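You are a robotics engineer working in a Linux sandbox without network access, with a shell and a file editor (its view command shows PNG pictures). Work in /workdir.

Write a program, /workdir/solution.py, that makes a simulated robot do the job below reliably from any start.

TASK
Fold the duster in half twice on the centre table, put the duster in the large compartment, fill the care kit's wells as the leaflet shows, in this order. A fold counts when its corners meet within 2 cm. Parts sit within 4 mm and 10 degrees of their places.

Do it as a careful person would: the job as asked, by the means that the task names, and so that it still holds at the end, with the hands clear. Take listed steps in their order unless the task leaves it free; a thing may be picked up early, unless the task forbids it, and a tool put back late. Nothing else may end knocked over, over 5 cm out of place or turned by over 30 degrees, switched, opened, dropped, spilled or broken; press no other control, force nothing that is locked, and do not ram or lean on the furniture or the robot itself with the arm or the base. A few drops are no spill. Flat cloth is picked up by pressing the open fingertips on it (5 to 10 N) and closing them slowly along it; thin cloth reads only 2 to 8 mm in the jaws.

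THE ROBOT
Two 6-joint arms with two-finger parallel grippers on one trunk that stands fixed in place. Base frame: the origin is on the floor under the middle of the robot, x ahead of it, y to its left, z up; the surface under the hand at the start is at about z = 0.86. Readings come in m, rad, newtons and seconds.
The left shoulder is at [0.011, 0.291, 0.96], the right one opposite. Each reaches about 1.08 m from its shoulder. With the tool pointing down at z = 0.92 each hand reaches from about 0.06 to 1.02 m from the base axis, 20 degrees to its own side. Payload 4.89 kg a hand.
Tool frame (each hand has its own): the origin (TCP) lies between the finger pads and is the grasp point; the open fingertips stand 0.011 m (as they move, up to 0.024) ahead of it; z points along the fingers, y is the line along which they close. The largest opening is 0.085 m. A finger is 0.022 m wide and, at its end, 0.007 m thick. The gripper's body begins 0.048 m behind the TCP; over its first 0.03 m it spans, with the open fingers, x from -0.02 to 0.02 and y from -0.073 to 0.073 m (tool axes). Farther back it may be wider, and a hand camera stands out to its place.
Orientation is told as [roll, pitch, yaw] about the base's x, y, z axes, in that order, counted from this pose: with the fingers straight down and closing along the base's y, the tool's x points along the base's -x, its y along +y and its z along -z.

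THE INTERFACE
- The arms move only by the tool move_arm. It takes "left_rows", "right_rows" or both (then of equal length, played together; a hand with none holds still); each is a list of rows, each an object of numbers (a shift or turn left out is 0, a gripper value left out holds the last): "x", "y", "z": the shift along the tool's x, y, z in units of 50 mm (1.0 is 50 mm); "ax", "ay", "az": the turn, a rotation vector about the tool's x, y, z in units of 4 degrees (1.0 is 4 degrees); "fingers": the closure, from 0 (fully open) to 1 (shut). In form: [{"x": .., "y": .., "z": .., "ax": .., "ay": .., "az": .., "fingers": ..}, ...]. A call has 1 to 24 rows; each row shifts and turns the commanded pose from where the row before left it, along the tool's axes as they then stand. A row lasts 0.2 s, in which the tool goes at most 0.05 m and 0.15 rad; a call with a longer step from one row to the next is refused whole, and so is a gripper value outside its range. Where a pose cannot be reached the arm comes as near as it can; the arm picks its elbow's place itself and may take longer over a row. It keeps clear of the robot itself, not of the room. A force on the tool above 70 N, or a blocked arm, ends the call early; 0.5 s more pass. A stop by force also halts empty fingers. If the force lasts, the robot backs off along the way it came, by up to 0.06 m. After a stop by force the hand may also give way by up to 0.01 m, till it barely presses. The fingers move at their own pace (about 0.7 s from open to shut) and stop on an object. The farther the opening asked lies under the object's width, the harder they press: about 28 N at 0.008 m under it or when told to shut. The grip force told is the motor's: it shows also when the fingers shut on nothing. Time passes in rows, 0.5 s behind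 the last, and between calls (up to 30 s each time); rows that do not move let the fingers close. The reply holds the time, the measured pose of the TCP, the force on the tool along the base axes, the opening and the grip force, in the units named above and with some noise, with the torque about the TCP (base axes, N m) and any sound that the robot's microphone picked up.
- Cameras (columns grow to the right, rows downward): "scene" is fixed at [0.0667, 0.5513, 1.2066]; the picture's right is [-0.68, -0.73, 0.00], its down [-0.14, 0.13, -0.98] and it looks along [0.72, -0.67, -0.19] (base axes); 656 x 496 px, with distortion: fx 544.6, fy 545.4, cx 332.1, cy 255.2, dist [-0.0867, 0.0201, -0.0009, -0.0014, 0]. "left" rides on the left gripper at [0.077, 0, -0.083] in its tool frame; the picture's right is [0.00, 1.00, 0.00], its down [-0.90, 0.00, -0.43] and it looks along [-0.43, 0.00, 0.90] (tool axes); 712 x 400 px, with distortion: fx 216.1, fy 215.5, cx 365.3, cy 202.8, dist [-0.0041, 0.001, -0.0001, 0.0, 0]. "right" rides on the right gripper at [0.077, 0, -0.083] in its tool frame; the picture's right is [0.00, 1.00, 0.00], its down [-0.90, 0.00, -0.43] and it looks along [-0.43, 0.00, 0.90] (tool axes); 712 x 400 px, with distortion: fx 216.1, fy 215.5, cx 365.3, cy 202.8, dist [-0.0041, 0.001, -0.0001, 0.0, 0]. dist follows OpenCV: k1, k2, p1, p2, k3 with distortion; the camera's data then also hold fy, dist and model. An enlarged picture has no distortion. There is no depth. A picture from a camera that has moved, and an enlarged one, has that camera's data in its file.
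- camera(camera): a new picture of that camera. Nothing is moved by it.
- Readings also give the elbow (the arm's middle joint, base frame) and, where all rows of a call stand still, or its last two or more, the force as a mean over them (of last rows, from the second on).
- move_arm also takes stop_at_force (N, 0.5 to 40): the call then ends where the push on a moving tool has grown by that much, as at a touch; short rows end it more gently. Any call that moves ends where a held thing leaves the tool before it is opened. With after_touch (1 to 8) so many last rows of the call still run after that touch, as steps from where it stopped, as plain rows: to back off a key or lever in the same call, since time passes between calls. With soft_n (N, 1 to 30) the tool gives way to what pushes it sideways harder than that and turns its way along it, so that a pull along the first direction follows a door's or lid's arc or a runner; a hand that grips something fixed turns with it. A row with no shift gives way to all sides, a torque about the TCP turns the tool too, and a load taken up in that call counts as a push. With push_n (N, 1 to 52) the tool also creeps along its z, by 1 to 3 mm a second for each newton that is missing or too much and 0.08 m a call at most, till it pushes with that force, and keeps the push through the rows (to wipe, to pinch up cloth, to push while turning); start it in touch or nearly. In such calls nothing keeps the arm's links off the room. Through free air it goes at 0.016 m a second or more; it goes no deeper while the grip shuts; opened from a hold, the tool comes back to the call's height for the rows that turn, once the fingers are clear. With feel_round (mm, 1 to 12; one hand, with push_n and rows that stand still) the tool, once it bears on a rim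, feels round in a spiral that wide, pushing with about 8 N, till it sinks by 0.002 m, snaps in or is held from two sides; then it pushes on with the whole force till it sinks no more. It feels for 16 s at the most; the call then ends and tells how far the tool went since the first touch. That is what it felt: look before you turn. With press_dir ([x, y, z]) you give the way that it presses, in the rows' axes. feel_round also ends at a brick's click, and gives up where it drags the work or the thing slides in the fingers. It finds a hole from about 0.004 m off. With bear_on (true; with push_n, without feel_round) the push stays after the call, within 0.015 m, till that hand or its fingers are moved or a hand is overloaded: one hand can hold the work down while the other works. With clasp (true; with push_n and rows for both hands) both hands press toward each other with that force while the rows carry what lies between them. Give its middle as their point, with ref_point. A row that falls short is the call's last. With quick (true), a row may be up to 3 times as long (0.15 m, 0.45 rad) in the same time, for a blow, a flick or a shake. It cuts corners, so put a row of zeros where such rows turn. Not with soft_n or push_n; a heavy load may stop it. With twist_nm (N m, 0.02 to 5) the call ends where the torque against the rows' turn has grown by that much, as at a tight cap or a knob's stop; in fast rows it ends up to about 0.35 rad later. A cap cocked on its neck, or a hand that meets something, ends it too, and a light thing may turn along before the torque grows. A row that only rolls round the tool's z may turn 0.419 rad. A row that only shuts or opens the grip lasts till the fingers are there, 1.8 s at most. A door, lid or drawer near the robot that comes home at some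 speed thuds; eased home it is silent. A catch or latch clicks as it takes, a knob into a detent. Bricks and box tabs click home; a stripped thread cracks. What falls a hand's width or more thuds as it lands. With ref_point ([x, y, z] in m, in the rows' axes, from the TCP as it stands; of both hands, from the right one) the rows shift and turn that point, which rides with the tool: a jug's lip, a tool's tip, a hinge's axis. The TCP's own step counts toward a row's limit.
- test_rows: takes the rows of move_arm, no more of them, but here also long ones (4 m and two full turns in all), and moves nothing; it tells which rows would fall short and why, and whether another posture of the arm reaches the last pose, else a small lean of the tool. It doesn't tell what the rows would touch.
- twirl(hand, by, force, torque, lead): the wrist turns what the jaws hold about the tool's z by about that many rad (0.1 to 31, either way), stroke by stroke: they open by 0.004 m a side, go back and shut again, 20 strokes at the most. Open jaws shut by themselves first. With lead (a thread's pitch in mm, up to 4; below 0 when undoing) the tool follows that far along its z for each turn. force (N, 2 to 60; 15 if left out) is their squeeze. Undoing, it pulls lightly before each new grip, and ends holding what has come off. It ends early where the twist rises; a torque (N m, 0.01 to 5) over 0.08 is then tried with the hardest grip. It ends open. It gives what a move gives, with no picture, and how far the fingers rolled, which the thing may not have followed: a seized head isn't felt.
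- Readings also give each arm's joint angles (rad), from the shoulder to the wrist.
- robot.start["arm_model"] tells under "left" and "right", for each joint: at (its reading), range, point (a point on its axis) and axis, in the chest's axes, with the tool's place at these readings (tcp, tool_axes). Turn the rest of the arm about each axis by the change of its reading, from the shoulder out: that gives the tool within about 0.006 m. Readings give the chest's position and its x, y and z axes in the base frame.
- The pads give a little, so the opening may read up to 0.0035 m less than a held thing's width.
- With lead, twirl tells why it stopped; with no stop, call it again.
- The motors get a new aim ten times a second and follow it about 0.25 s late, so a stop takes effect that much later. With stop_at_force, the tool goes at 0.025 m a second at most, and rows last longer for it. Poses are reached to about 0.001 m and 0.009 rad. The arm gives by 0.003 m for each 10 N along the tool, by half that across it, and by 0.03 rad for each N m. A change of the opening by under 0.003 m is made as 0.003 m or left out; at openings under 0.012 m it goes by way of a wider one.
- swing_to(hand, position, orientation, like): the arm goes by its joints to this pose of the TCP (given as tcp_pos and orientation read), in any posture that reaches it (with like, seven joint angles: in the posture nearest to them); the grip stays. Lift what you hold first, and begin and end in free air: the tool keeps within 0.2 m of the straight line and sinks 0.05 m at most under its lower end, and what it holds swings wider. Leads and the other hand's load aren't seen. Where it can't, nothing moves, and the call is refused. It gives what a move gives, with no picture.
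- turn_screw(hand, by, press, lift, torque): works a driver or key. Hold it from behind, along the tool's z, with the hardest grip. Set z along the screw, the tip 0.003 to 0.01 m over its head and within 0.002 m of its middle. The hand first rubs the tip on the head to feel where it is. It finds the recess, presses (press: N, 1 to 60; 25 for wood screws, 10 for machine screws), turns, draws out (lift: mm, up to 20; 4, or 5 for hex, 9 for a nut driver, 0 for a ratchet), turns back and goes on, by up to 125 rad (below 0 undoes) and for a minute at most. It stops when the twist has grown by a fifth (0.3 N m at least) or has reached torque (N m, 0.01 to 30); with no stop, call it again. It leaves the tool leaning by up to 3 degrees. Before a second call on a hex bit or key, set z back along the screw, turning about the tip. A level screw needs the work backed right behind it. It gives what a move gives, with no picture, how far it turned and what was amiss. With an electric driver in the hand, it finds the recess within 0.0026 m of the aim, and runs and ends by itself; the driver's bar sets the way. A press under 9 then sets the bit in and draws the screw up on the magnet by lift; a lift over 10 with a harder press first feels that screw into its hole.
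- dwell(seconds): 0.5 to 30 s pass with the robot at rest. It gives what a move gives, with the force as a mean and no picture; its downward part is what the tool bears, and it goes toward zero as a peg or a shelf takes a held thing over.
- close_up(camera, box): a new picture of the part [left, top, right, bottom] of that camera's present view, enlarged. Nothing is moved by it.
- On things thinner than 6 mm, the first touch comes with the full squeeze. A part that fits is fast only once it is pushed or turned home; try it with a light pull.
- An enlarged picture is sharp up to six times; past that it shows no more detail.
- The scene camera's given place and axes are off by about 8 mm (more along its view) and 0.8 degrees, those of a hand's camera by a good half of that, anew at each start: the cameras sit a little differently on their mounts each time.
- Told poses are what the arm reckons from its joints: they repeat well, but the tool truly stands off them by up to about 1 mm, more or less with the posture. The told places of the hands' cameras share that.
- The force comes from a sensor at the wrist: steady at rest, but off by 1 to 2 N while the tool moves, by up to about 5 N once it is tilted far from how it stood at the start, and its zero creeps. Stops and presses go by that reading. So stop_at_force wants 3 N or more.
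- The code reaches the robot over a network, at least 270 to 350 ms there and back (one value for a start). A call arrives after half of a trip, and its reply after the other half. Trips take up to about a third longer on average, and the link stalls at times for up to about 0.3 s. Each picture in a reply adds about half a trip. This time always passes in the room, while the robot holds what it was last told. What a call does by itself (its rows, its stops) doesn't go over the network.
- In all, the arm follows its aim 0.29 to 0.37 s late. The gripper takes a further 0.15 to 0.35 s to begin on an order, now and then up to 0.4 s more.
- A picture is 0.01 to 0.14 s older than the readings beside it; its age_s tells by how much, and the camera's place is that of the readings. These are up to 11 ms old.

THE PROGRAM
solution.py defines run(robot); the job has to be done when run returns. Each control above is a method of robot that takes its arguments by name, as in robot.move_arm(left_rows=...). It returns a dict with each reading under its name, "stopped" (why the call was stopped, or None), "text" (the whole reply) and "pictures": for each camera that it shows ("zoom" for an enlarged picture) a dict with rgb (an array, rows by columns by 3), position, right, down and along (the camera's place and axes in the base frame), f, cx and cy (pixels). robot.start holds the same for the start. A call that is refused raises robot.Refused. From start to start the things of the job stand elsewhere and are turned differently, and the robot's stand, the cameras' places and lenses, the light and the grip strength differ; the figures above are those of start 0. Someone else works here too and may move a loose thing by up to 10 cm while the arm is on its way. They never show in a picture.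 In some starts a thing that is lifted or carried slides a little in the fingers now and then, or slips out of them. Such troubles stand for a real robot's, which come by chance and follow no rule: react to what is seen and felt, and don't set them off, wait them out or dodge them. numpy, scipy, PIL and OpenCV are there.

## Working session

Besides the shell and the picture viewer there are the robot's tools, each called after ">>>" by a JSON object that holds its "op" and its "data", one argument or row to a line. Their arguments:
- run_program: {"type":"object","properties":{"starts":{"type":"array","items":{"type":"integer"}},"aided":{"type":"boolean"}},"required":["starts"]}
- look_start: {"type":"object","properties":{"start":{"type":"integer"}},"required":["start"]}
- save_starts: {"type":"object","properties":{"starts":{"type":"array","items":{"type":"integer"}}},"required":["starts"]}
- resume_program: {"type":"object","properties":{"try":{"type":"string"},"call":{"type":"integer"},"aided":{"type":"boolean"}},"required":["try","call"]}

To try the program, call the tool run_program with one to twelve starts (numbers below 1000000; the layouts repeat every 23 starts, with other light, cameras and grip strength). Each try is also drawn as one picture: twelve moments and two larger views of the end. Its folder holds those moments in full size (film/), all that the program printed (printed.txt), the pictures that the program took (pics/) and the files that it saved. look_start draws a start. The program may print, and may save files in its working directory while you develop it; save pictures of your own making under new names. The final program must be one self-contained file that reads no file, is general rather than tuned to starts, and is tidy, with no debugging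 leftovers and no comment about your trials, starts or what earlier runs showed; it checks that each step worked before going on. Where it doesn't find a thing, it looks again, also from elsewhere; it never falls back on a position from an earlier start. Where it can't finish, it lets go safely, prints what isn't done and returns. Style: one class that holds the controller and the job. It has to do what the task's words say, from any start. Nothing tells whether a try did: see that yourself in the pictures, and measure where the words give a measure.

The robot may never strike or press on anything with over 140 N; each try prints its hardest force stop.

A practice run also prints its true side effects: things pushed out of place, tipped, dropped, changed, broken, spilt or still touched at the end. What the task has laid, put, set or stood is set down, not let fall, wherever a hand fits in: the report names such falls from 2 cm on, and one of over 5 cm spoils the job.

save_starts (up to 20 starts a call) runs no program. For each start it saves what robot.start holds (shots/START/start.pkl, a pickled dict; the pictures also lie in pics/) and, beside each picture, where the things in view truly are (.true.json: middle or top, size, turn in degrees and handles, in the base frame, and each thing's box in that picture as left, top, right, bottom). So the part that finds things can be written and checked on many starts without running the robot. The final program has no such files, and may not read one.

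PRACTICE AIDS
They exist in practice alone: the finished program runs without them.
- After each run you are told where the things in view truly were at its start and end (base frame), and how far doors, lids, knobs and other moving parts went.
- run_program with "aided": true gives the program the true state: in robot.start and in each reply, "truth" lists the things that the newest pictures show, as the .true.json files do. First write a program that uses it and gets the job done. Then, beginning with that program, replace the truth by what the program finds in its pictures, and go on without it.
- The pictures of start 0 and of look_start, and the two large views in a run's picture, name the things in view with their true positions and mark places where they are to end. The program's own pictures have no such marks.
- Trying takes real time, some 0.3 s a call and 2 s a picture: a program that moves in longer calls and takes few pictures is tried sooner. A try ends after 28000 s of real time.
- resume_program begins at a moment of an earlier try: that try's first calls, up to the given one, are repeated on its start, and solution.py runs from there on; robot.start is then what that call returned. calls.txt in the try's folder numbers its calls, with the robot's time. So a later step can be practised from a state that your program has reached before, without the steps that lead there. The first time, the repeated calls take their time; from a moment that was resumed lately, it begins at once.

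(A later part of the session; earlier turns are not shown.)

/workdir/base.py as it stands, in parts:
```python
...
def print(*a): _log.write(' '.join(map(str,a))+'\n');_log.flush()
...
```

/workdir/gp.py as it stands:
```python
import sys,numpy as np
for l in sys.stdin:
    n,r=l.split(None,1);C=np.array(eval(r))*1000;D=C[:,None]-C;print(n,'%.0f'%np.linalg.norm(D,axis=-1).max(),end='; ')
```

>>> {"op": "run_program", "data": {
  "starts": [125,126,127,128,129,130,131,132,133,134,135,136]
}}

```text
start 125: the program ran to its end; ended at 2062 s after 889 calls; force stops 0; side effects: none; picture: runs/048_start125/film.png
truly, at the start (base frame, m): duster middle [0.768, 0.151, 0.88], its own corners [[0.771, 0.037, 0.861], [0.812, 0.13, 0.861], [0.779, 0.263, 0.861], [0.719, 0.065, 0.87]], 23% lying open; centre table top [1.015, 0.0, 0.86], turned 90.0 degrees; large compartment top [0.779, -0.261, 0.875], turned -90.0 degrees; polish bottle middle [0.65, -0.117, 0.92], turned 81.0 degrees; fret oil bottle middle [0.618, -0.353, 0.911], turned 161.0 degrees; dusting brush middle [0.633, -0.239, 0.906], turned -90.0 degrees; guitar slide middle [0.729, -0.122, 0.899], turned -103.0 degrees; bridge pin tube middle [0.585, -0.266, 0.885], turned 97.0 degrees; lube stick middle [0.602, -0.426, 0.893], turned 23.0 degrees; pick tin middle [0.707, -0.53, 0.887], turned 145.0 degrees; wax pot middle [0.636, -0.577, 0.875], turned 6.0 degrees; care kit case middle [0.779, -0.32, 0.883], turned -90.0 degrees; packing work board middle [0.745, -0.32, 0.865], turned -90.0 degrees
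truly, at the end (base frame, m): duster middle [0.775, -0.263, 0.88], its own corners [[0.702, -0.336, 0.879], [0.713, -0.336, 0.893], [0.706, -0.333, 0.883], [0.705, -0.335, 0.88]], 27% lying open; centre table top [1.015, 0.0, 0.86], turned 90.0 degrees; large compartment top [0.779, -0.261, 0.875], turned -90.0 degrees; polish bottle middle [0.85, -0.395, 0.925], turned 42.0 degrees; fret oil bottle middle [0.851, -0.452, 0.916], turned 160.0 degrees; dusting brush middle [0.803, -0.396, 0.911], turned -100.0 degrees; guitar slide middle [0.803, -0.452, 0.904], turned -33.0 degrees; bridge pin tube middle [0.756, -0.397, 0.9], turned 88.0 degrees; lube stick middle [0.755, -0.452, 0.898], turned 24.0 degrees; pick tin middle [0.707, -0.396, 0.892], turned 125.0 degrees; wax pot middle [0.708, -0.451, 0.897], turned -7.0 degrees; packing work board middle [0.745, -0.32, 0.865], turned -90.0 degrees; care kit case middle [0.779, -0.32, 0.883], turned -90.0 degrees
truly, parts that move: gummed tape dispenser lever turns from 0 (shut) to 40 (open) degrees: -0 at the start, -0 to -0 on the way, -0 at the end; guitar b tuning peg turns from -360 (shut) to 360 (open) degrees: 0 at the start, 0 to 0 on the way, 0 at the end; guitar g tuning peg turns from -360 (shut) to 360 (open) degrees: 0 at the start, 0 to 0 on the way, 0 at the end; guitar high e string slides from 0 (shut) to 4 (open) mm: -0 at the start, -0 to -0 on the way, -0 at the end
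Done.

start 126: the program ran to its end; ended at 1059 s after 545 calls; force stops 0; side effects: none; picture: runs/048_start126/film.png
truly, at the start (base frame, m): duster middle [0.774, 0.129, 0.88], its own corners [[0.857, 0.042, 0.861], [0.834, 0.152, 0.861], [0.751, 0.226, 0.861], [0.748, 0.029, 0.875]], 24% lying open; centre table top [1.065, 0.0, 0.86], turned 90.0 degrees; large compartment top [0.829, -0.261, 0.875], turned -90.0 degrees; polish bottle middle [0.756, -0.116, 0.92], turned 59.0 degrees; fret oil bottle middle [0.653, -0.127, 0.911], turned 9.0 degrees; dusting brush middle [0.688, -0.175, 0.906], turned -85.0 degrees; guitar slide middle [0.648, -0.28, 0.899], turned 91.0 degrees; bridge pin tube middle [0.687, -0.334, 0.895], turned 147.0 degrees; lube stick middle [0.759, -0.517, 0.893], turned -149.0 degrees; pick tin middle [0.677, -0.48, 0.887], turned -171.0 degrees; wax pot middle [0.696, -0.541, 0.888], turned 132.0 degrees
truly, at the end (base frame, m): duster middle [0.828, -0.259, 0.88], its own corners [[0.755, -0.327, 0.882], [0.763, -0.332, 0.882], [0.755, -0.326, 0.88], [0.754, -0.323, 0.881]], 26% lying open; centre table top [1.065, 0.0, 0.86], turned 90.0 degrees; large compartment top [0.829, -0.261, 0.875], turned -90.0 degrees; polish bottle middle [0.901, -0.395, 0.925], turned 9.0 degrees; fret oil bottle middle [0.901, -0.451, 0.916], turned 9.0 degrees; dusting brush middle [0.852, -0.396, 0.911], turned -106.0 degrees; guitar slide middle [0.853, -0.451, 0.904], turned 82.0 degrees; bridge pin tube middle [0.805, -0.395, 0.9], turned 137.0 degrees; lube stick middle [0.804, -0.451, 0.898], turned -158.0 degrees; pick tin middle [0.757, -0.396, 0.892], turned 169.0 degrees; wax pot middle [0.758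, -0.452, 0.893], turned 152.0 degrees
truly, parts that move: gummed tape dispenser lever turns from 0 (shut) to 40 (open) degrees: -0 at the start, -0 to -0 on the way, -0 at the end; guitar high e tuning peg turns from -360 (shut) to 360 (open) degrees: 0 at the start, 0 to 0 on the way, 0 at the end; guitar high e string slides from 0 (shut) to 4 (open) mm: -0 at the start, -0 to -0 on the way, -0 at the end
Done.

start 127: the program ran to its end; ended at 990 s after 579 calls; force stops 0; side effects: none; picture: runs/048_start127/film.png
truly, at the start (base frame, m): duster middle [0.771, 0.232, 0.88], its own corners [[0.761, 0.117, 0.861], [0.814, 0.214, 0.861], [0.797, 0.342, 0.861], [0.703, 0.155, 0.868]], 23% lying open; centre table top [1.065, 0.05, 0.86], turned 90.0 degrees; large compartment top [0.829, -0.211, 0.875], turned -90.0 degrees; polish bottle middle [0.7, 0.023, 0.877], turned 1.0 degrees; fret oil bottle middle [0.634, -0.126, 0.901], turned -124.0 degrees; dusting brush middle [0.762, -0.072, 0.906], turned 41.0 degrees; guitar slide middle [0.653, -0.234, 0.899], turned 42.0 degrees; bridge pin tube middle [0.619, -0.348, 0.871], turned -87.0 degrees; lube stick middle [0.666, -0.172, 0.893], turned -151.0 degrees; pick tin middle [0.683, -0.403, 0.887], turned -90.0 degrees; wax pot middle [0.606, -0.292, 0.875], turned -95.0 degrees; packing work board middle [0.795, -0.27, 0.865], turned -90.0 degrees
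truly, at the end (base frame, m): duster middle [0.826, -0.209, 0.879], its own corners [[0.756, -0.282, 0.876], [0.754, -0.276, 0.876], [0.755, -0.278, 0.879], [0.756, -0.276, 0.884]], 26% lying open; centre table top [1.065, 0.05, 0.86], turned 90.0 degrees; large compartment top [0.827, -0.21, 0.875], turned -90.0 degrees; polish bottle middle [0.898, -0.346, 0.925], turned -74.0 degrees; fret oil bottle middle [0.898, -0.401, 0.916], turned -144.0 degrees; dusting brush middle [0.851, -0.345, 0.911], turned 31.0 degrees; guitar slide middle [0.85, -0.401, 0.904], turned 33.0 degrees; bridge pin tube middle [0.803, -0.345, 0.9], turned -101.0 degrees; lube stick middle [0.802, -0.401, 0.898], turned -172.0 degrees; pick tin middle [0.754, -0.344, 0.892], turned -120.0 degrees; wax pot middle [0.755, -0.4, 0.893], turned -101.0 degrees
truly, parts that move: gummed tape dispenser lever turns from 0 (shut) to 40 (open) degrees: -0 at the start, -0 to -0 on the way, -0 at the end; guitar b tuning peg turns from -360 (shut) to 360 (open) degrees: 0 at the start, 0 to 0 on the way, 0 at the end; guitar g tuning peg turns from -360 (shut) to 360 (open) degrees: 0 at the start, 0 to 0 on the way, 0 at the end; guitar high e string slides from 0 (shut) to 4 (open) mm: -0 at the start, -0 to -0 on the way, -0 at the end
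Done.

start 128: the program ran to its end; ended at 1116 s after 615 calls; force stops 0; side effects: none; picture: runs/048_start128/film.png
truly, at the start (base frame, m): duster middle [0.822, 0.185, 0.88], its own corners [[0.86, 0.074, 0.861], [0.867, 0.189, 0.861], [0.826, 0.291, 0.861], [0.777, 0.105, 0.861]], 22% lying open; centre table top [1.065, 0.1, 0.86], turned 90.0 degrees; large compartment top [0.829, -0.161, 0.875], turned -90.0 degrees; polish bottle middle [0.651, 0.081, 0.877], turned 180.0 degrees; fret oil bottle middle [0.649, -0.058, 0.911], turned -129.0 degrees; dusting brush middle [0.668, -0.161, 0.906], turned 139.0 degrees; guitar slide middle [0.679, -0.306, 0.899], turned -125.0 degrees; bridge pin tube middle [0.685, -0.454, 0.885], turned -68.0 degrees; lube stick middle [0.622, -0.252, 0.869], turned 87.0 degrees; pick tin middle [0.667, -0.396, 0.887], turned -136.0 degrees; wax pot middle [0.768, -0.486, 0.875], turned 178.0 degrees; packing work board middle [0.795, -0.22, 0.865], turned -90.0 degrees; care kit case middle [0.829, -0.22, 0.883], turned -90.0 degrees
truly, at the end (base frame, m): duster middle [0.825, -0.159, 0.879], its own corners [[0.756, -0.228, 0.888], [0.756, -0.231, 0.879], [0.752, -0.224, 0.879], [0.756, -0.229, 0.884]], 25% lying open; centre table top [1.065, 0.1, 0.86], turned 90.0 degrees; large compartment top [0.829, -0.161, 0.875], turned -90.0 degrees; polish bottle middle [0.901, -0.295, 0.925], turned 4.0 degrees; fret oil bottle middle [0.9, -0.352, 0.916], turned -139.0 degrees; dusting brush middle [0.853, -0.296, 0.911], turned 129.0 degrees; guitar slide middle [0.852, -0.352, 0.904], turned -126.0 degrees; bridge pin tube middle [0.806, -0.295, 0.9], turned -58.0 degrees; lube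 stick middle [0.805, -0.352, 0.898], turned 11.0 degrees; pick tin middle [0.757, -0.296, 0.892], turned -166.0 degrees; wax pot middle [0.757, -0.351, 0.893], turned -146.0 degrees
truly, parts that move: gummed tape dispenser lever turns from 0 (shut) to 40 (open) degrees: -0 at the start, -0 to -0 on the way, -0 at the end; guitar g tuning peg turns from -360 (shut) to 360 (open) degrees: 0 at the start, 0 to 0 on the way, 0 at the end; guitar b tuning peg turns from -360 (shut) to 360 (open) degrees: 0 at the start, 0 to 0 on the way, 0 at the end; guitar high e tuning peg turns from -360 (shut) to 360 (open) degrees: 0 at the start, 0 to 0 on the way, 0 at the end; guitar high e string slides from 0 (shut) to 4 (open) mm: -0 at the start, -0 to -0 on the way, -0 at the end
Done.

start 129: the program ran to its end; ended at 2770 s after 1555 calls; force stops 0; side effects: none; picture: runs/048_start129/film.png
truly, at the start (base frame, m): duster middle [0.717, 0.29, 0.882], its own corners [[0.744, 0.181, 0.861], [0.764, 0.294, 0.861], [0.689, 0.392, 0.861], [0.705, 0.203, 0.866]], 19% lying open; centre table top [1.065, 0.2, 0.86], turned 90.0 degrees; large compartment top [0.829, -0.061, 0.875], turned -90.0 degrees; polish bottle middle [0.683, 0.076, 0.92], turned -90.0 degrees; fret oil bottle middle [0.76, 0.144, 0.873], turned 5.0 degrees; dusting brush middle [0.653, -0.046, 0.906], turned 82.0 degrees; guitar slide middle [0.683, -0.093, 0.899], turned -90.0 degrees; bridge pin tube middle [0.683, -0.146, 0.895], turned -90.0 degrees; lube stick middle [0.664, 0.007, 0.893], turned 167.0 degrees; pick tin middle [0.61, -0.298, 0.878], turned 87.0 degrees; wax pot middle [0.777, -0.316, 0.888], turned -88.0 degrees
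truly, at the end (base frame, m): duster middle [0.822, -0.059, 0.88], its own corners [[0.755, -0.133, 0.876], [0.755, -0.125, 0.889], [0.754, -0.131, 0.881], [0.756, -0.129, 0.878]], 24% lying open; centre table top [1.065, 0.2, 0.86], turned 90.0 degrees; large compartment top [0.828, -0.061, 0.875], turned -90.0 degrees; polish bottle middle [0.899, -0.196, 0.925], turned 168.0 degrees; fret oil bottle middle [0.839, -0.386, 0.901], turned 31.0 degrees; dusting brush middle [0.852, -0.197, 0.911], turned 58.0 degrees; guitar slide middle [0.852, -0.251, 0.904], turned -48.0 degrees; bridge pin tube middle [0.804, -0.196, 0.9], turned -101.0 degrees; lube stick middle [0.803, -0.251, 0.898], turned 147.0 degrees; pick tin middle [0.756, -0.196, 0.892], turned 152.0 degrees; wax pot middle [0.757, -0.251, 0.893], turned -28.0 degrees
truly, parts that move: gummed tape dispenser lever turns from 0 (shut) to 40 (open) degrees: -0 at the start, -0 to -0 on the way, -0 at the end; guitar high e string slides from 0 (shut) to 4 (open) mm: -0 at the start, -0 to -0 on the way, -0 at the end
Not done: the fret oil is not in its well.

start 130: the program ran to its end; ended at 999 s after 607 calls; force stops 0; side effects: none; picture: runs/048_start130/film.png
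truly, at the start (base frame, m): duster middle [0.707, 0.157, 0.876], its own corners [[0.798, 0.047, 0.861], [0.755, 0.172, 0.861], [0.701, 0.262, 0.861], [0.577, 0.127, 0.861]], 30% lying open; centre table top [1.015, 0.1, 0.86], turned 90.0 degrees; large compartment top [0.779, -0.161, 0.875], turned -90.0 degrees; polish bottle middle [0.665, 0.065, 0.877], turned 0.0 degrees; fret oil bottle middle [0.729, -0.024, 0.911], turned -160.0 degrees; dusting brush middle [0.584, -0.043, 0.896], turned 93.0 degrees; guitar slide middle [0.618, -0.235, 0.899], turned -39.0 degrees; bridge pin tube middle [0.627, -0.142, 0.895], turned 32.0 degrees; lube stick middle [0.705, -0.439, 0.893], turned 172.0 degrees; pick tin middle [0.633, -0.353, 0.887], turned -90.0 degrees; wax pot middle [0.573, -0.484, 0.875], turned 93.0 degrees; packing work board middle [0.745, -0.22, 0.865], turned -90.0 degrees; care kit case middle [0.779, -0.22, 0.883], turned -90.0 degrees
truly, at the end (base frame, m): duster middle [0.776, -0.159, 0.879], its own corners [[0.705, -0.227, 0.878], [0.711, -0.234, 0.876], [0.705, -0.23, 0.881], [0.704, -0.23, 0.879]], 25% lying open; centre table top [1.015, 0.1, 0.86], turned 90.0 degrees; large compartment top [0.779, -0.161, 0.875], turned -90.0 degrees; polish bottle middle [0.85, -0.295, 0.925], turned -108.0 degrees; fret oil bottle middle [0.85, -0.352, 0.916], turned -180.0 degrees; dusting brush middle [0.802, -0.296, 0.911], turned 103.0 degrees; guitar slide middle [0.803, -0.352, 0.904], turned -59.0 degrees; bridge pin tube middle [0.754, -0.296, 0.9], turned 22.0 degrees; lube stick middle [0.754, -0.352, 0.898], turned -178.0 degrees; pick tin middle [0.707, -0.295, 0.892], turned -134.0 degrees; wax pot middle [0.707, -0.351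, 0.893], turned 64.0 degrees; packing work board middle [0.745, -0.22, 0.865], turned -90.0 degrees
truly, parts that move: gummed tape dispenser lever turns from 0 (shut) to 40 (open) degrees: -0 at the start, -0 to -0 on the way, -0 at the end; guitar high e string slides from 0 (shut) to 4 (open) mm: -0 at the start, -0 to -0 on the way, -0 at the end
Done.

start 131: the program ran to its end; ended at 1479 s after 718 calls; force stops 0; side effects: none; picture: runs/048_start131/film.png
truly, at the start (base frame, m): duster middle [0.777, 0.281, 0.881], its own corners [[0.826, 0.176, 0.861], [0.818, 0.289, 0.861], [0.737, 0.383, 0.861], [0.752, 0.192, 0.861]], 20% lying open; centre table top [1.065, 0.2, 0.86], turned 90.0 degrees; large compartment top [0.829, -0.061, 0.875], turned -90.0 degrees; polish bottle middle [0.751, 0.087, 0.92], turned -71.0 degrees; fret oil bottle middle [0.649, -0.26, 0.911], turned -75.0 degrees; dusting brush middle [0.655, -0.318, 0.906], turned 55.0 degrees; guitar slide middle [0.655, -0.048, 0.899], turned -151.0 degrees; bridge pin tube middle [0.635, 0.049, 0.885], turned 69.0 degrees; lube stick middle [0.636, -0.154, 0.883], turned -159.0 degrees; pick tin middle [0.633, -0.204, 0.882], turned 81.0 degrees; wax pot middle [0.738, -0.336, 0.888], turned 171.0 degrees; care kit case middle [0.829, -0.12, 0.883], turned -90.0 degrees; packing work board middle [0.795, -0.12, 0.865], turned -90.0 degrees
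truly, at the end (base frame, m): duster middle [0.817, -0.059, 0.88], its own corners [[0.748, -0.133, 0.876], [0.748, -0.131, 0.883], [0.746, -0.129, 0.883], [0.752, -0.126, 0.888]], 25% lying open; centre table top [1.065, 0.2, 0.86], turned 90.0 degrees; large compartment top [0.826, -0.059, 0.875], turned -90.0 degrees; polish bottle middle [0.897, -0.193, 0.925], turned -70.0 degrees; fret oil bottle middle [0.898, -0.25, 0.916], turned -45.0 degrees; dusting brush middle [0.848, -0.193, 0.911], turned 57.0 degrees; guitar slide middle [0.85, -0.249, 0.904], turned -171.0 degrees; bridge pin tube middle [0.801, -0.194, 0.9], turned 49.0 degrees; lube stick middle [0.801, -0.25, 0.898], turned 161.0 degrees; pick tin middle [0.753, -0.193, 0.892], turned 118.0 degrees; wax pot middle [0.752, -0.25, 0.893], turned 171.0 degrees
truly, parts that move: gummed tape dispenser lever turns from 0 (shut) to 40 (open) degrees: -0 at the start, -0 to -0 on the way, -0 at the end; guitar g tuning peg turns from -360 (shut) to 360 (open) degrees: 0 at the start, 0 to 0 on the way, 0 at the end; guitar b tuning peg turns from -360 (shut) to 360 (open) degrees: 0 at the start, 0 to 0 on the way, 0 at the end
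Done.

start 132: the program ran to its end; ended at 2734 s after 1218 calls; force stops 0; side effects: none; picture: runs/048_start132/film.png
truly, at the start (base frame, m): duster middle [0.701, 0.21, 0.881], its own corners [[0.729, 0.099, 0.861], [0.75, 0.204, 0.861], [0.69, 0.314, 0.861], [0.686, 0.153, 0.861]], 20% lying open; centre table top [1.015, 0.1, 0.86], turned 90.0 degrees; large compartment top [0.779, -0.161, 0.875], turned -90.0 degrees; polish bottle middle [0.648, -0.016, 0.92], turned 93.0 degrees; fret oil bottle middle [0.715, -0.005, 0.911], turned 65.0 degrees; dusting brush middle [0.641, -0.124, 0.906], turned -7.0 degrees; guitar slide middle [0.636, -0.184, 0.899], turned -131.0 degrees; bridge pin tube middle [0.69, -0.435, 0.895], turned 3.0 degrees; lube stick middle [0.645, -0.077, 0.893], turned -120.0 degrees; pick tin middle [0.632, -0.324, 0.887], turned 124.0 degrees; wax pot middle [0.553, -0.246, 0.875], turned 79.0 degrees; care kit case middle [0.779, -0.22, 0.883], turned -90.0 degrees; packing work board middle [0.745, -0.22, 0.865], turned -90.0 degrees
truly, at the end (base frame, m): duster middle [0.773, -0.153, 0.882], its own corners [[0.707, -0.234, 0.879], [0.696, -0.211, 0.877], [0.711, -0.227, 0.884], [0.716, -0.223, 0.897]], 27% lying open; centre table top [1.015, 0.1, 0.86], turned 90.0 degrees; large compartment top [0.779, -0.164, 0.875], turned -90.0 degrees; polish bottle middle [0.85, -0.298, 0.925], turned 49.0 degrees; fret oil bottle middle [0.851, -0.354, 0.916], turned 45.0 degrees; dusting brush middle [0.803, -0.299, 0.911], turned -7.0 degrees; guitar slide middle [0.802, -0.355, 0.904], turned 153.0 degrees; bridge pin tube middle [0.754, -0.299, 0.9], turned 13.0 degrees; lube stick middle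 [0.754, -0.354, 0.898], turned -140.0 degrees; pick tin middle [0.707, -0.298, 0.892], turned 84.0 degrees; wax pot middle [0.707, -0.354, 0.893], turned 169.0 degrees; packing work board middle [0.745, -0.22, 0.865], turned -90.0 degrees
truly, parts that move: gummed tape dispenser lever turns from 0 (shut) to 40 (open) degrees: -0 at the start, -0 to -0 on the way, -0 at the end; guitar g tuning peg turns from -360 (shut) to 360 (open) degrees: 0 at the start, 0 to 0 on the way, 0 at the end; guitar b tuning peg turns from -360 (shut) to 360 (open) degrees: 0 at the start, 0 to 0 on the way, 0 at the end; guitar high e string slides from 0 (shut) to 4 (open) mm: -0 at the start, -0 to -0 on the way, -0 at the end; guitar high e tuning peg turns from -360 (shut) to 360 (open) degrees: 0 at the start, 0 to 0 on the way, 0 at the end
Done.

start 133: the program ran to its end; ended at 1119 s after 565 calls; force stops 0; side effects: none; picture: runs/048_start133/film.png
truly, at the start (base frame, m): duster middle [0.731, 0.224, 0.883], its own corners [[0.788, 0.129, 0.861], [0.77, 0.244, 0.861], [0.697, 0.314, 0.861], [0.736, 0.161, 0.867]], 19% lying open; centre table top [1.015, 0.1, 0.86], turned 90.0 degrees; large compartment top [0.779, -0.161, 0.875], turned -90.0 degrees; polish bottle middle [0.637, -0.004, 0.92], turned -62.0 degrees; fret oil bottle middle [0.633, -0.084, 0.911], turned -90.0 degrees; dusting brush middle [0.707, -0.414, 0.906], turned -119.0 degrees; guitar slide middle [0.613, -0.169, 0.899], turned -104.0 degrees; bridge pin tube middle [0.616, -0.281, 0.895], turned -81.0 degrees; lube stick middle [0.707, -0.022, 0.893], turned 15.0 degrees; pick tin middle [0.633, -0.353, 0.887], turned -90.0 degrees; wax pot middle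 [0.606, -0.403, 0.888], turned 177.0 degrees; care kit case middle [0.779, -0.22, 0.883], turned -90.0 degrees; packing work board middle [0.745, -0.22, 0.865], turned -90.0 degrees
truly, at the end (base frame, m): duster middle [0.775, -0.163, 0.879], its own corners [[0.702, -0.232, 0.877], [0.705, -0.232, 0.876], [0.706, -0.233, 0.885], [0.704, -0.232, 0.882]], 26% lying open; centre table top [1.015, 0.1, 0.86], turned 90.0 degrees; large compartment top [0.779, -0.16, 0.875], turned -91.0 degrees; polish bottle middle [0.849, -0.295, 0.925], turned -112.0 degrees; fret oil bottle middle [0.849, -0.352, 0.916], turned -110.0 degrees; dusting brush middle [0.801, -0.296, 0.911], turned -109.0 degrees; guitar slide middle [0.802, -0.351, 0.904], turned -114.0 degrees; bridge pin tube middle [0.753, -0.295, 0.9], turned -81.0 degrees; lube stick middle [0.753, -0.351, 0.898], turned -15.0 degrees; pick tin middle [0.706, -0.294, 0.892], turned -120.0 degrees; wax pot middle [0.706, -0.351, 0.893], turned 158.0 degrees; packing work board middle [0.745, -0.22, 0.865], turned -90.0 degrees
truly, parts that move: gummed tape dispenser lever turns from 0 (shut) to 40 (open) degrees: -0 at the start, -0 to -0 on the way, -0 at the end; guitar high e string slides from 0 (shut) to 4 (open) mm: -0 at the start, -0 to -0 on the way, -0 at the end
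Done.

start 134: the program ran to its end; ended at 1243 s after 615 calls; force stops 0; side effects: none; picture: runs/048_start134/film.png
truly, at the start (base frame, m): duster middle [0.786, 0.226, 0.881], its own corners [[0.79, 0.109, 0.861], [0.829, 0.205, 0.861], [0.794, 0.331, 0.861], [0.755, 0.16, 0.878]], 22% lying open; centre table top [1.115, 0.1, 0.86], turned 90.0 degrees; large compartment top [0.879, -0.161, 0.875], turned -90.0 degrees; polish bottle middle [0.733, -0.024, 0.92], turned -90.0 degrees; fret oil bottle middle [0.723, -0.071, 0.911], turned 88.0 degrees; dusting brush middle [0.81, -0.012, 0.906], turned -137.0 degrees; guitar slide middle [0.721, -0.306, 0.899], turned 98.0 degrees; bridge pin tube middle [0.749, -0.204, 0.895], turned -9.0 degrees; lube stick middle [0.687, -0.421, 0.883], turned -115.0 degrees; pick tin middle [0.816, -0.436, 0.887], turned 131.0 degrees; wax pot middle [0.726, -0.482, 0.875], turned 176.0 degrees; packing work board middle [0.845, -0.22, 0.865], turned -90.0 degrees; care kit case middle [0.879, -0.22, 0.883], turned -90.0 degrees
truly, at the end (base frame, m): duster middle [0.878, -0.159, 0.879], its own corners [[0.811, -0.233, 0.876], [0.808, -0.229, 0.878], [0.807, -0.226, 0.885], [0.809, -0.227, 0.887]], 26% lying open; centre table top [1.115, 0.1, 0.86], turned 90.0 degrees; large compartment top [0.879, -0.161, 0.875], turned -90.0 degrees; polish bottle middle [0.95, -0.296, 0.925], turned -143.0 degrees; fret oil bottle middle [0.95, -0.352, 0.916], turned 108.0 degrees; dusting brush middle [0.903, -0.296, 0.911], turned -157.0 degrees; guitar slide middle [0.902, -0.351, 0.904], turned 98.0 degrees; bridge pin tube middle [0.855, -0.296, 0.9], turned -18.0 degrees; lube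 stick middle [0.856, -0.351, 0.898], turned -103.0 degrees; pick tin middle [0.807, -0.295, 0.892], turned 102.0 degrees; wax pot middle [0.807, -0.352, 0.893], turned -89.0 degrees
truly, parts that move: gummed tape dispenser lever turns from 0 (shut) to 40 (open) degrees: -0 at the start, -0 to -0 on the way, -0 at the end; guitar high e string slides from 0 (shut) to 4 (open) mm: -0 at the start, -0 to -0 on the way, -0 at the end
Done.

start 135: the program ran to its end; ended at 1965 s after 894 calls; force stops 0; side effects: none; picture: runs/048_start135/film.png
truly, at the start (base frame, m): duster middle [0.768, 0.273, 0.88], its own corners [[0.771, 0.162, 0.861], [0.814, 0.267, 0.861], [0.784, 0.37, 0.861], [0.722, 0.196, 0.881]], 22% lying open; centre table top [1.015, 0.1, 0.86], turned 90.0 degrees; large compartment top [0.779, -0.161, 0.875], turned -90.0 degrees; polish bottle middle [0.633, -0.024, 0.92], turned -90.0 degrees; fret oil bottle middle [0.642, -0.192, 0.911], turned -81.0 degrees; dusting brush middle [0.583, -0.098, 0.896], turned -105.0 degrees; guitar slide middle [0.728, -0.422, 0.899], turned 102.0 degrees; bridge pin tube middle [0.641, -0.136, 0.895], turned -94.0 degrees; lube stick middle [0.697, 0.032, 0.869], turned -6.0 degrees; pick tin middle [0.599, -0.291, 0.887], turned -70.0 degrees; wax pot middle [0.614, -0.412, 0.888], turned -23.0 degrees; care kit case middle [0.779, -0.22, 0.883], turned -90.0 degrees; packing work board middle [0.745, -0.22, 0.865], turned -90.0 degrees
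truly, at the end (base frame, m): duster middle [0.777, -0.157, 0.879], its own corners [[0.705, -0.225, 0.885], [0.706, -0.222, 0.882], [0.71, -0.232, 0.877], [0.704, -0.223, 0.886]], 27% lying open; centre table top [1.015, 0.1, 0.86], turned 90.0 degrees; large compartment top [0.779, -0.161, 0.875], turned -90.0 degrees; polish bottle middle [0.85, -0.295, 0.925], turned -140.0 degrees; fret oil bottle middle [0.851, -0.351, 0.916], turned -91.0 degrees; dusting brush middle [0.804, -0.295, 0.911], turned -125.0 degrees; guitar slide middle [0.803, -0.351, 0.904], turned 111.0 degrees; bridge pin tube middle [0.754, -0.295, 0.9], turned -104.0 degrees; lube stick middle [0.755, -0.351, 0.898], turned -17.0 degrees; pick tin middle [0.706, -0.295, 0.892], turned -128.0 degrees; wax pot middle [0.707, -0.351, 0.893], turned -13.0 degrees; packing work board middle [0.745, -0.22, 0.865], turned -90.0 degrees
truly, parts that move: gummed tape dispenser lever turns from 0 (shut) to 40 (open) degrees: -0 at the start, -0 to -0 on the way, -0 at the end; guitar b tuning peg turns from -360 (shut) to 360 (open) degrees: 0 at the start, 0 to 0 on the way, 0 at the end; guitar g tuning peg turns from -360 (shut) to 360 (open) degrees: 0 at the start, 0 to 0 on the way, 0 at the end; guitar high e string slides from 0 (shut) to 4 (open) mm: -0 at the start, -0 to -0 on the way, -0 at the end; guitar high e tuning peg turns from -360 (shut) to 360 (open) degrees: 0 at the start, 0 to 0 on the way, 0 at the end
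Done.

start 136: the program ran to its end; ended at 983 s after 542 calls; force stops 0; side effects: none; picture: runs/048_start136/film.png
truly, at the start (base frame, m): duster middle [0.706, 0.252, 0.882], its own corners [[0.671, 0.142, 0.861], [0.744, 0.218, 0.861], [0.753, 0.353, 0.861], [0.657, 0.2, 0.861]], 18% lying open; centre table top [1.015, 0.1, 0.86], turned 90.0 degrees; large compartment top [0.779, -0.161, 0.875], turned -90.0 degrees; polish bottle middle [0.598, -0.014, 0.92], turned 68.0 degrees; fret oil bottle middle [0.714, -0.018, 0.911], turned -43.0 degrees; dusting brush middle [0.63, -0.083, 0.906], turned 53.0 degrees; guitar slide middle [0.598, -0.182, 0.899], turned -8.0 degrees; bridge pin tube middle [0.57, -0.293, 0.871], turned 90.0 degrees; lube stick middle [0.642, -0.34, 0.893], turned 75.0 degrees; pick tin middle [0.712, -0.432, 0.887], turned 6.0 degrees; wax pot middle [0.615, -0.435, 0.888], turned 83.0 degrees; packing work board middle [0.745, -0.22, 0.865], turned -90.0 degrees; care kit case middle [0.779, -0.22, 0.883], turned -90.0 degrees
truly, at the end (base frame, m): duster middle [0.774, -0.161, 0.879], its own corners [[0.701, -0.233, 0.876], [0.702, -0.231, 0.879], [0.702, -0.231, 0.881], [0.706, -0.224, 0.883]], 27% lying open; centre table top [1.015, 0.1, 0.86], turned 90.0 degrees; large compartment top [0.779, -0.161, 0.875], turned -90.0 degrees; polish bottle middle [0.85, -0.295, 0.925], turned -13.0 degrees; fret oil bottle middle [0.85, -0.351, 0.916], turned -63.0 degrees; dusting brush middle [0.803, -0.295, 0.911], turned 33.0 degrees; guitar slide middle [0.804, -0.351, 0.904], turned -16.0 degrees; bridge pin tube middle [0.755, -0.295, 0.9], turned 55.0 degrees; lube stick middle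 [0.755, -0.351, 0.898], turned 76.0 degrees; pick tin middle [0.707, -0.296, 0.892], turned -24.0 degrees; wax pot middle [0.706, -0.351, 0.893], turned 93.0 degrees; packing work board middle [0.745, -0.22, 0.865], turned -90.0 degrees
truly, parts that move: gummed tape dispenser lever turns from 0 (shut) to 40 (open) degrees: -0 at the start, -0 to -0 on the way, -0 at the end; guitar high e string slides from 0 (shut) to 4 (open) mm: -0 at the start, -0 to -0 on the way, -0 at the end
Done.
```

```bash
cd /workdir; python3 gp.py <<'E'
125 [[0.702, -0.336, 0.879], [0.713, -0.336, 0.893], [0.706, -0.333, 0.883], [0.705, -0.335, 0.88]]
126 [[0.755, -0.327, 0.882], [0.763, -0.332, 0.882], [0.755, -0.326, 0.88], [0.754, -0.323, 0.881]]
127 [[0.756, -0.282, 0.876], [0.754, -0.276, 0.876], [0.755, -0.278, 0.879], [0.756, -0.276, 0.884]]
128 [[0.756, -0.228, 0.888], [0.756, -0.231, 0.879], [0.752, -0.224, 0.879], [0.756, -0.229, 0.884]]
129 [[0.755, -0.133, 0.876], [0.755, -0.125, 0.889], [0.754, -0.131, 0.881], [0.756, -0.129, 0.878]]
130 [[0.705, -0.227, 0.878], [0.711, -0.234, 0.876], [0.705, -0.23, 0.881], [0.704, -0.23, 0.879]]
131 [[0.748, -0.133, 0.876], [0.748, -0.131, 0.883], [0.746, -0.129, 0.883], [0.752, -0.126, 0.888]]
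132 [[0.707, -0.234, 0.879], [0.696, -0.211, 0.877], [0.711, -0.227, 0.884], [0.716, -0.223, 0.897]]
133 [[0.702, -0.232, 0.877], [0.705, -0.232, 0.876], [0.706, -0.233, 0.885], [0.704, -0.232, 0.882]]
134 [[0.811, -0.233, 0.876], [0.808, -0.229, 0.878], [0.807, -0.226, 0.885], [0.809, -0.227, 0.887]]
135 [[0.705, -0.225, 0.885], [0.706, -0.222, 0.882], [0.71, -0.232, 0.877], [0.704, -0.223, 0.886]]
136 [[0.701, -0.233, 0.876], [0.702, -0.231, 0.879], [0.702, -0.231, 0.881], [0.706, -0.224, 0.883]]
E
echo; for s in 125 129 132 135 131; do echo $s; cat runs/048_start$s/printed.txt; ls runs/048_start$s/pics | wc -l; done; head -5 runs/048_start129/calls.txt | cut -c1-300; grep -c . runs/048_start129/calls.txt; ls runs/048_start129
```

```text
125 18; 126 13; 127 10; 128 11; 129 15; 130 9; 131 14; 132 31; 133 9; 134 13; 135 14; 136 12; 
125
Done.
354
129
Not done: the fret oil is not in its well.
910
132
Done.
500
135
Done.
408
131
Done.
324
1 1.6 s move_arm
2 3.7 s move_arm
3 5.0 s dwell
4 5.4 s close_up
5 9.7 s move_arm
1555
calls.txt
film
film.png
pics
printed.txt
solution.py
```

View /workdir/runs/048_start129/film.png

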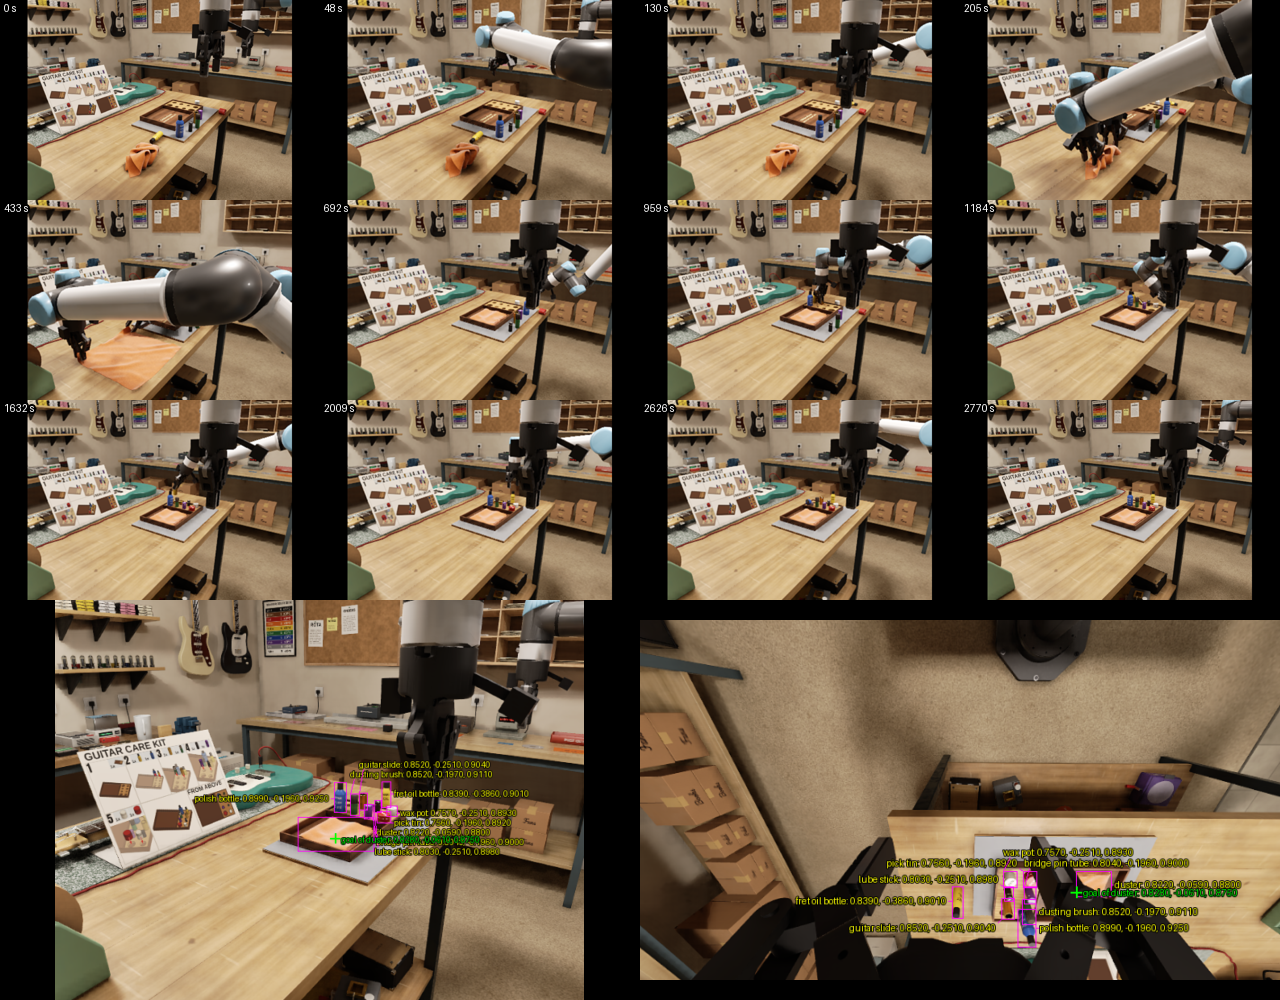

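```bash
cd /workdir; cat pm2.py; cat pm4.py; ls runs/048_start129/pics | head -8; python3 - <<'E'
L=[l.split() for l in open('/workdir/runs/048_start129/calls.txt')]
s='';k={'move_arm':'m','dwell':'d','close_up':'Z','camera':'C','swing_to':'S','test_rows':'t'}
for i in range(0,len(L),100):print(i+1,L[i][1],''.join(k.get(l[3],'?') for l in L[i:i+100]))
E
```

```text
import sys,cv2,glob,numpy as np
run=sys.argv[1];cols=int(sys.argv[2]);W=int(sys.argv[3]);ims=[]
for n in sys.argv[4:]:
    p=glob.glob('runs/%s/pics/%s_*.png'%(run,n))[0];im=cv2.imread(p);s=W/max(im.shape[1],im.shape[0]*4/3)
    im=cv2.resize(im,None,fx=s,fy=s,interpolation=cv2.INTER_AREA);c=np.zeros((W*3//4+1,W+1,3),np.uint8);c[:im.shape[0],:im.shape[1]]=im
    cv2.putText(c,n,(4,18),0,.6,(0,255,255),2);ims.append(c)
while len(ims)%cols:ims.append(0*ims[0])
cv2.imwrite('v/a.png',np.vstack([np.hstack(ims[i:i+cols]) for i in range(0,len(ims),cols)]))
# overview pictures (left camera, high) of an unaided run
import sys,cv2,glob,json,numpy as np
ims=[];cols=int(sys.argv[1]);W=int(sys.argv[2])
for run in sys.argv[3:]:
  for p in sorted(glob.glob('runs/%s/pics/*_zoom.json'%run)):
    j=json.load(open(p));pos=j.get('position') or j.get('pos')
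    if pos[2]>1.27 and pos[1]>-0.05 and j['f']>330:
        im=cv2.imread(p[:-4]+'png')[:,120:560];im=cv2.resize(im,(W,W*398//440),interpolation=cv2.INTER_AREA)
        cv2.putText(im,run[9:]+' '+p.split('/')[-1][:3],(4,W*398//440-6),0,.5,(0,0,0),2);ims.append(im)
while len(ims)%cols:ims.append(0*ims[0])
cv2.imwrite('v/a.png',np.vstack([np.hstack(ims[i:i+cols]) for i in range(0,len(ims),cols)]))
000_left.json
000_left.png
000_right.json
000_right.png
000_scene.json
000_scene.png
005_zoom.json
005_zoom.png
1 1.6 mmdZmdZmdZmdZmdZmdZmmdZmdZmdZmdZCmdZmmdZmdZmdZmCZmmmmmdCmCmCmCmCmCmCmCmCmCmCmCmmmmmmmmCZmmmmmmdCmCmC
101 163.5 mCmCmCmCmCmCmmmmmmmmmmmdZmmmmmmmmmmmmmmdZmmmmmmmmmmmmmdZmmmmmmmmmmmmmdZmmmmmmdZmmmmmmmmZZmmmmdZmmmmm
201 453.9 mdZmmmmmmmmZZmmmmmdZmmmmmmmdZmmmmmmmmZZmmmmmdZmmmmmmdZmmdZmmmmmCmCmmmmmmdZmdZmdZmdZmdZmdZmdZmdZmCZmm
301 698.7 mmmmdCmCmCmCmCmCmmmmmmmmmmmCZmmmmmmdCmCmCmCmCmmZmmmmmmmZmCZmmmmmmdCmCmCmCmCmmZmmmmmmmmmZmCZmmmmdCmCm
401 850.7 CmCmmmmdZmdZmdZmdZmdZmdZmdZmdZmdZmCZmmmmdCmCmCmmZmmmmmmmmmmmZmCZmmmmmmdCmCmCmCmCmmZmmmmmmZmCZmmmdCmC
501 1032.7 mCmCmCmCmCmmZmmmmmmmmmZmCZmmmmmmdCmCmCmCmmZmmmmmmmmmZmCZmmmmmmdCmCmCmCmCmCmmZmmmmmmmZmCZmmmmmmdCmCmC
601 1174.5 mCmCmCmmmmmmmmmmmCZmmmmmmdCmCmCmCmmZmmmmmmmZmdZmdZmdZmdZmdZmdZmdZmdZmdZmdZmdZmdZmdZmdZmdZmdZmCZmmmmm
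701 1348.0 dZmdZmdZmdZmdZmdZmdZmdZmdZmdZmdZmdZmdZmdZmdZmCZmmmmmmdCmCmCmmZmmmCmCmCmCmCmmmmmmmmmmmCZmmmmmmdCmCmCm
801 1510.5 CmmZmmmCmCmCmCmCmmmmmmmmmCZmCZmmmmdCmCmCmCmmZmmmCmCmCmCmCmmmmmmmmmmmCZmmmmmmdCmCmCmCmmZmmmCmCmCmCmCm
901 1651.7 mmmmmmmmmmCZmCZmmmmmmdCmCmCmCmmZmmmCmCmCmCmCmmmmmmmmCZmmmmmmdCmCmCmCmmZmmmCmCmCmCmCmmmmmmmmmmmCZmmmm
1001 1797.5 mmdCmCmCmCmmZmmmCmCmCmCmCmmmmmmmmmmCZmdZmdZmdZmdZmdZmdZmdZmdZmdZmdZmdZmdZmdZmdZmdZmdZmdZmdZmZmmmmmmd
1101 1968.1 CmCmCmCmCmCmCmCmCmCmCmmmmmmmmmmmCZmmmmmmdCmCmCmCmmZmmmCmCmCmCmmmmmmmmmmmdZmdZmdZmdZmdZmdZmdZmdZmdZmd
1201 2119.5 ZmdZmdZmmmmmmmmdZmdZmdZmdZmdZmdZmdZmdZmdZmdZmdZmdZmdZmdZmdZmdZmdZmdZmdZmZmmmmmmdCmCmCmCmCmCmCmCmCmCm
1301 2314.3 mmmmmmmmmmmCZmmmmmmdCmCmmmmdZmdZmdZmdZmdZmdZmdZmdZmdZmdZmdZmdZmdZmdZmdZmdZmCZmmmmmmdCmCmCmCmCmCmCmmm
1401 2501.6 mmmmmmmmCZmmmmmmdCmCmCmCmCmCmCmCmmZmmmmmmmmmZmdZmdZmdZmdZmdZmdZmdZmdZmdZmdZmdZmdZmdZmdZmdZmdZmCZmmmm
1501 2686.6 mmdCmCmCmCmCmCmCmmZmmmmmmmZmdZmdZmdZmdZmdZmdZmdZmdZmdZm
```

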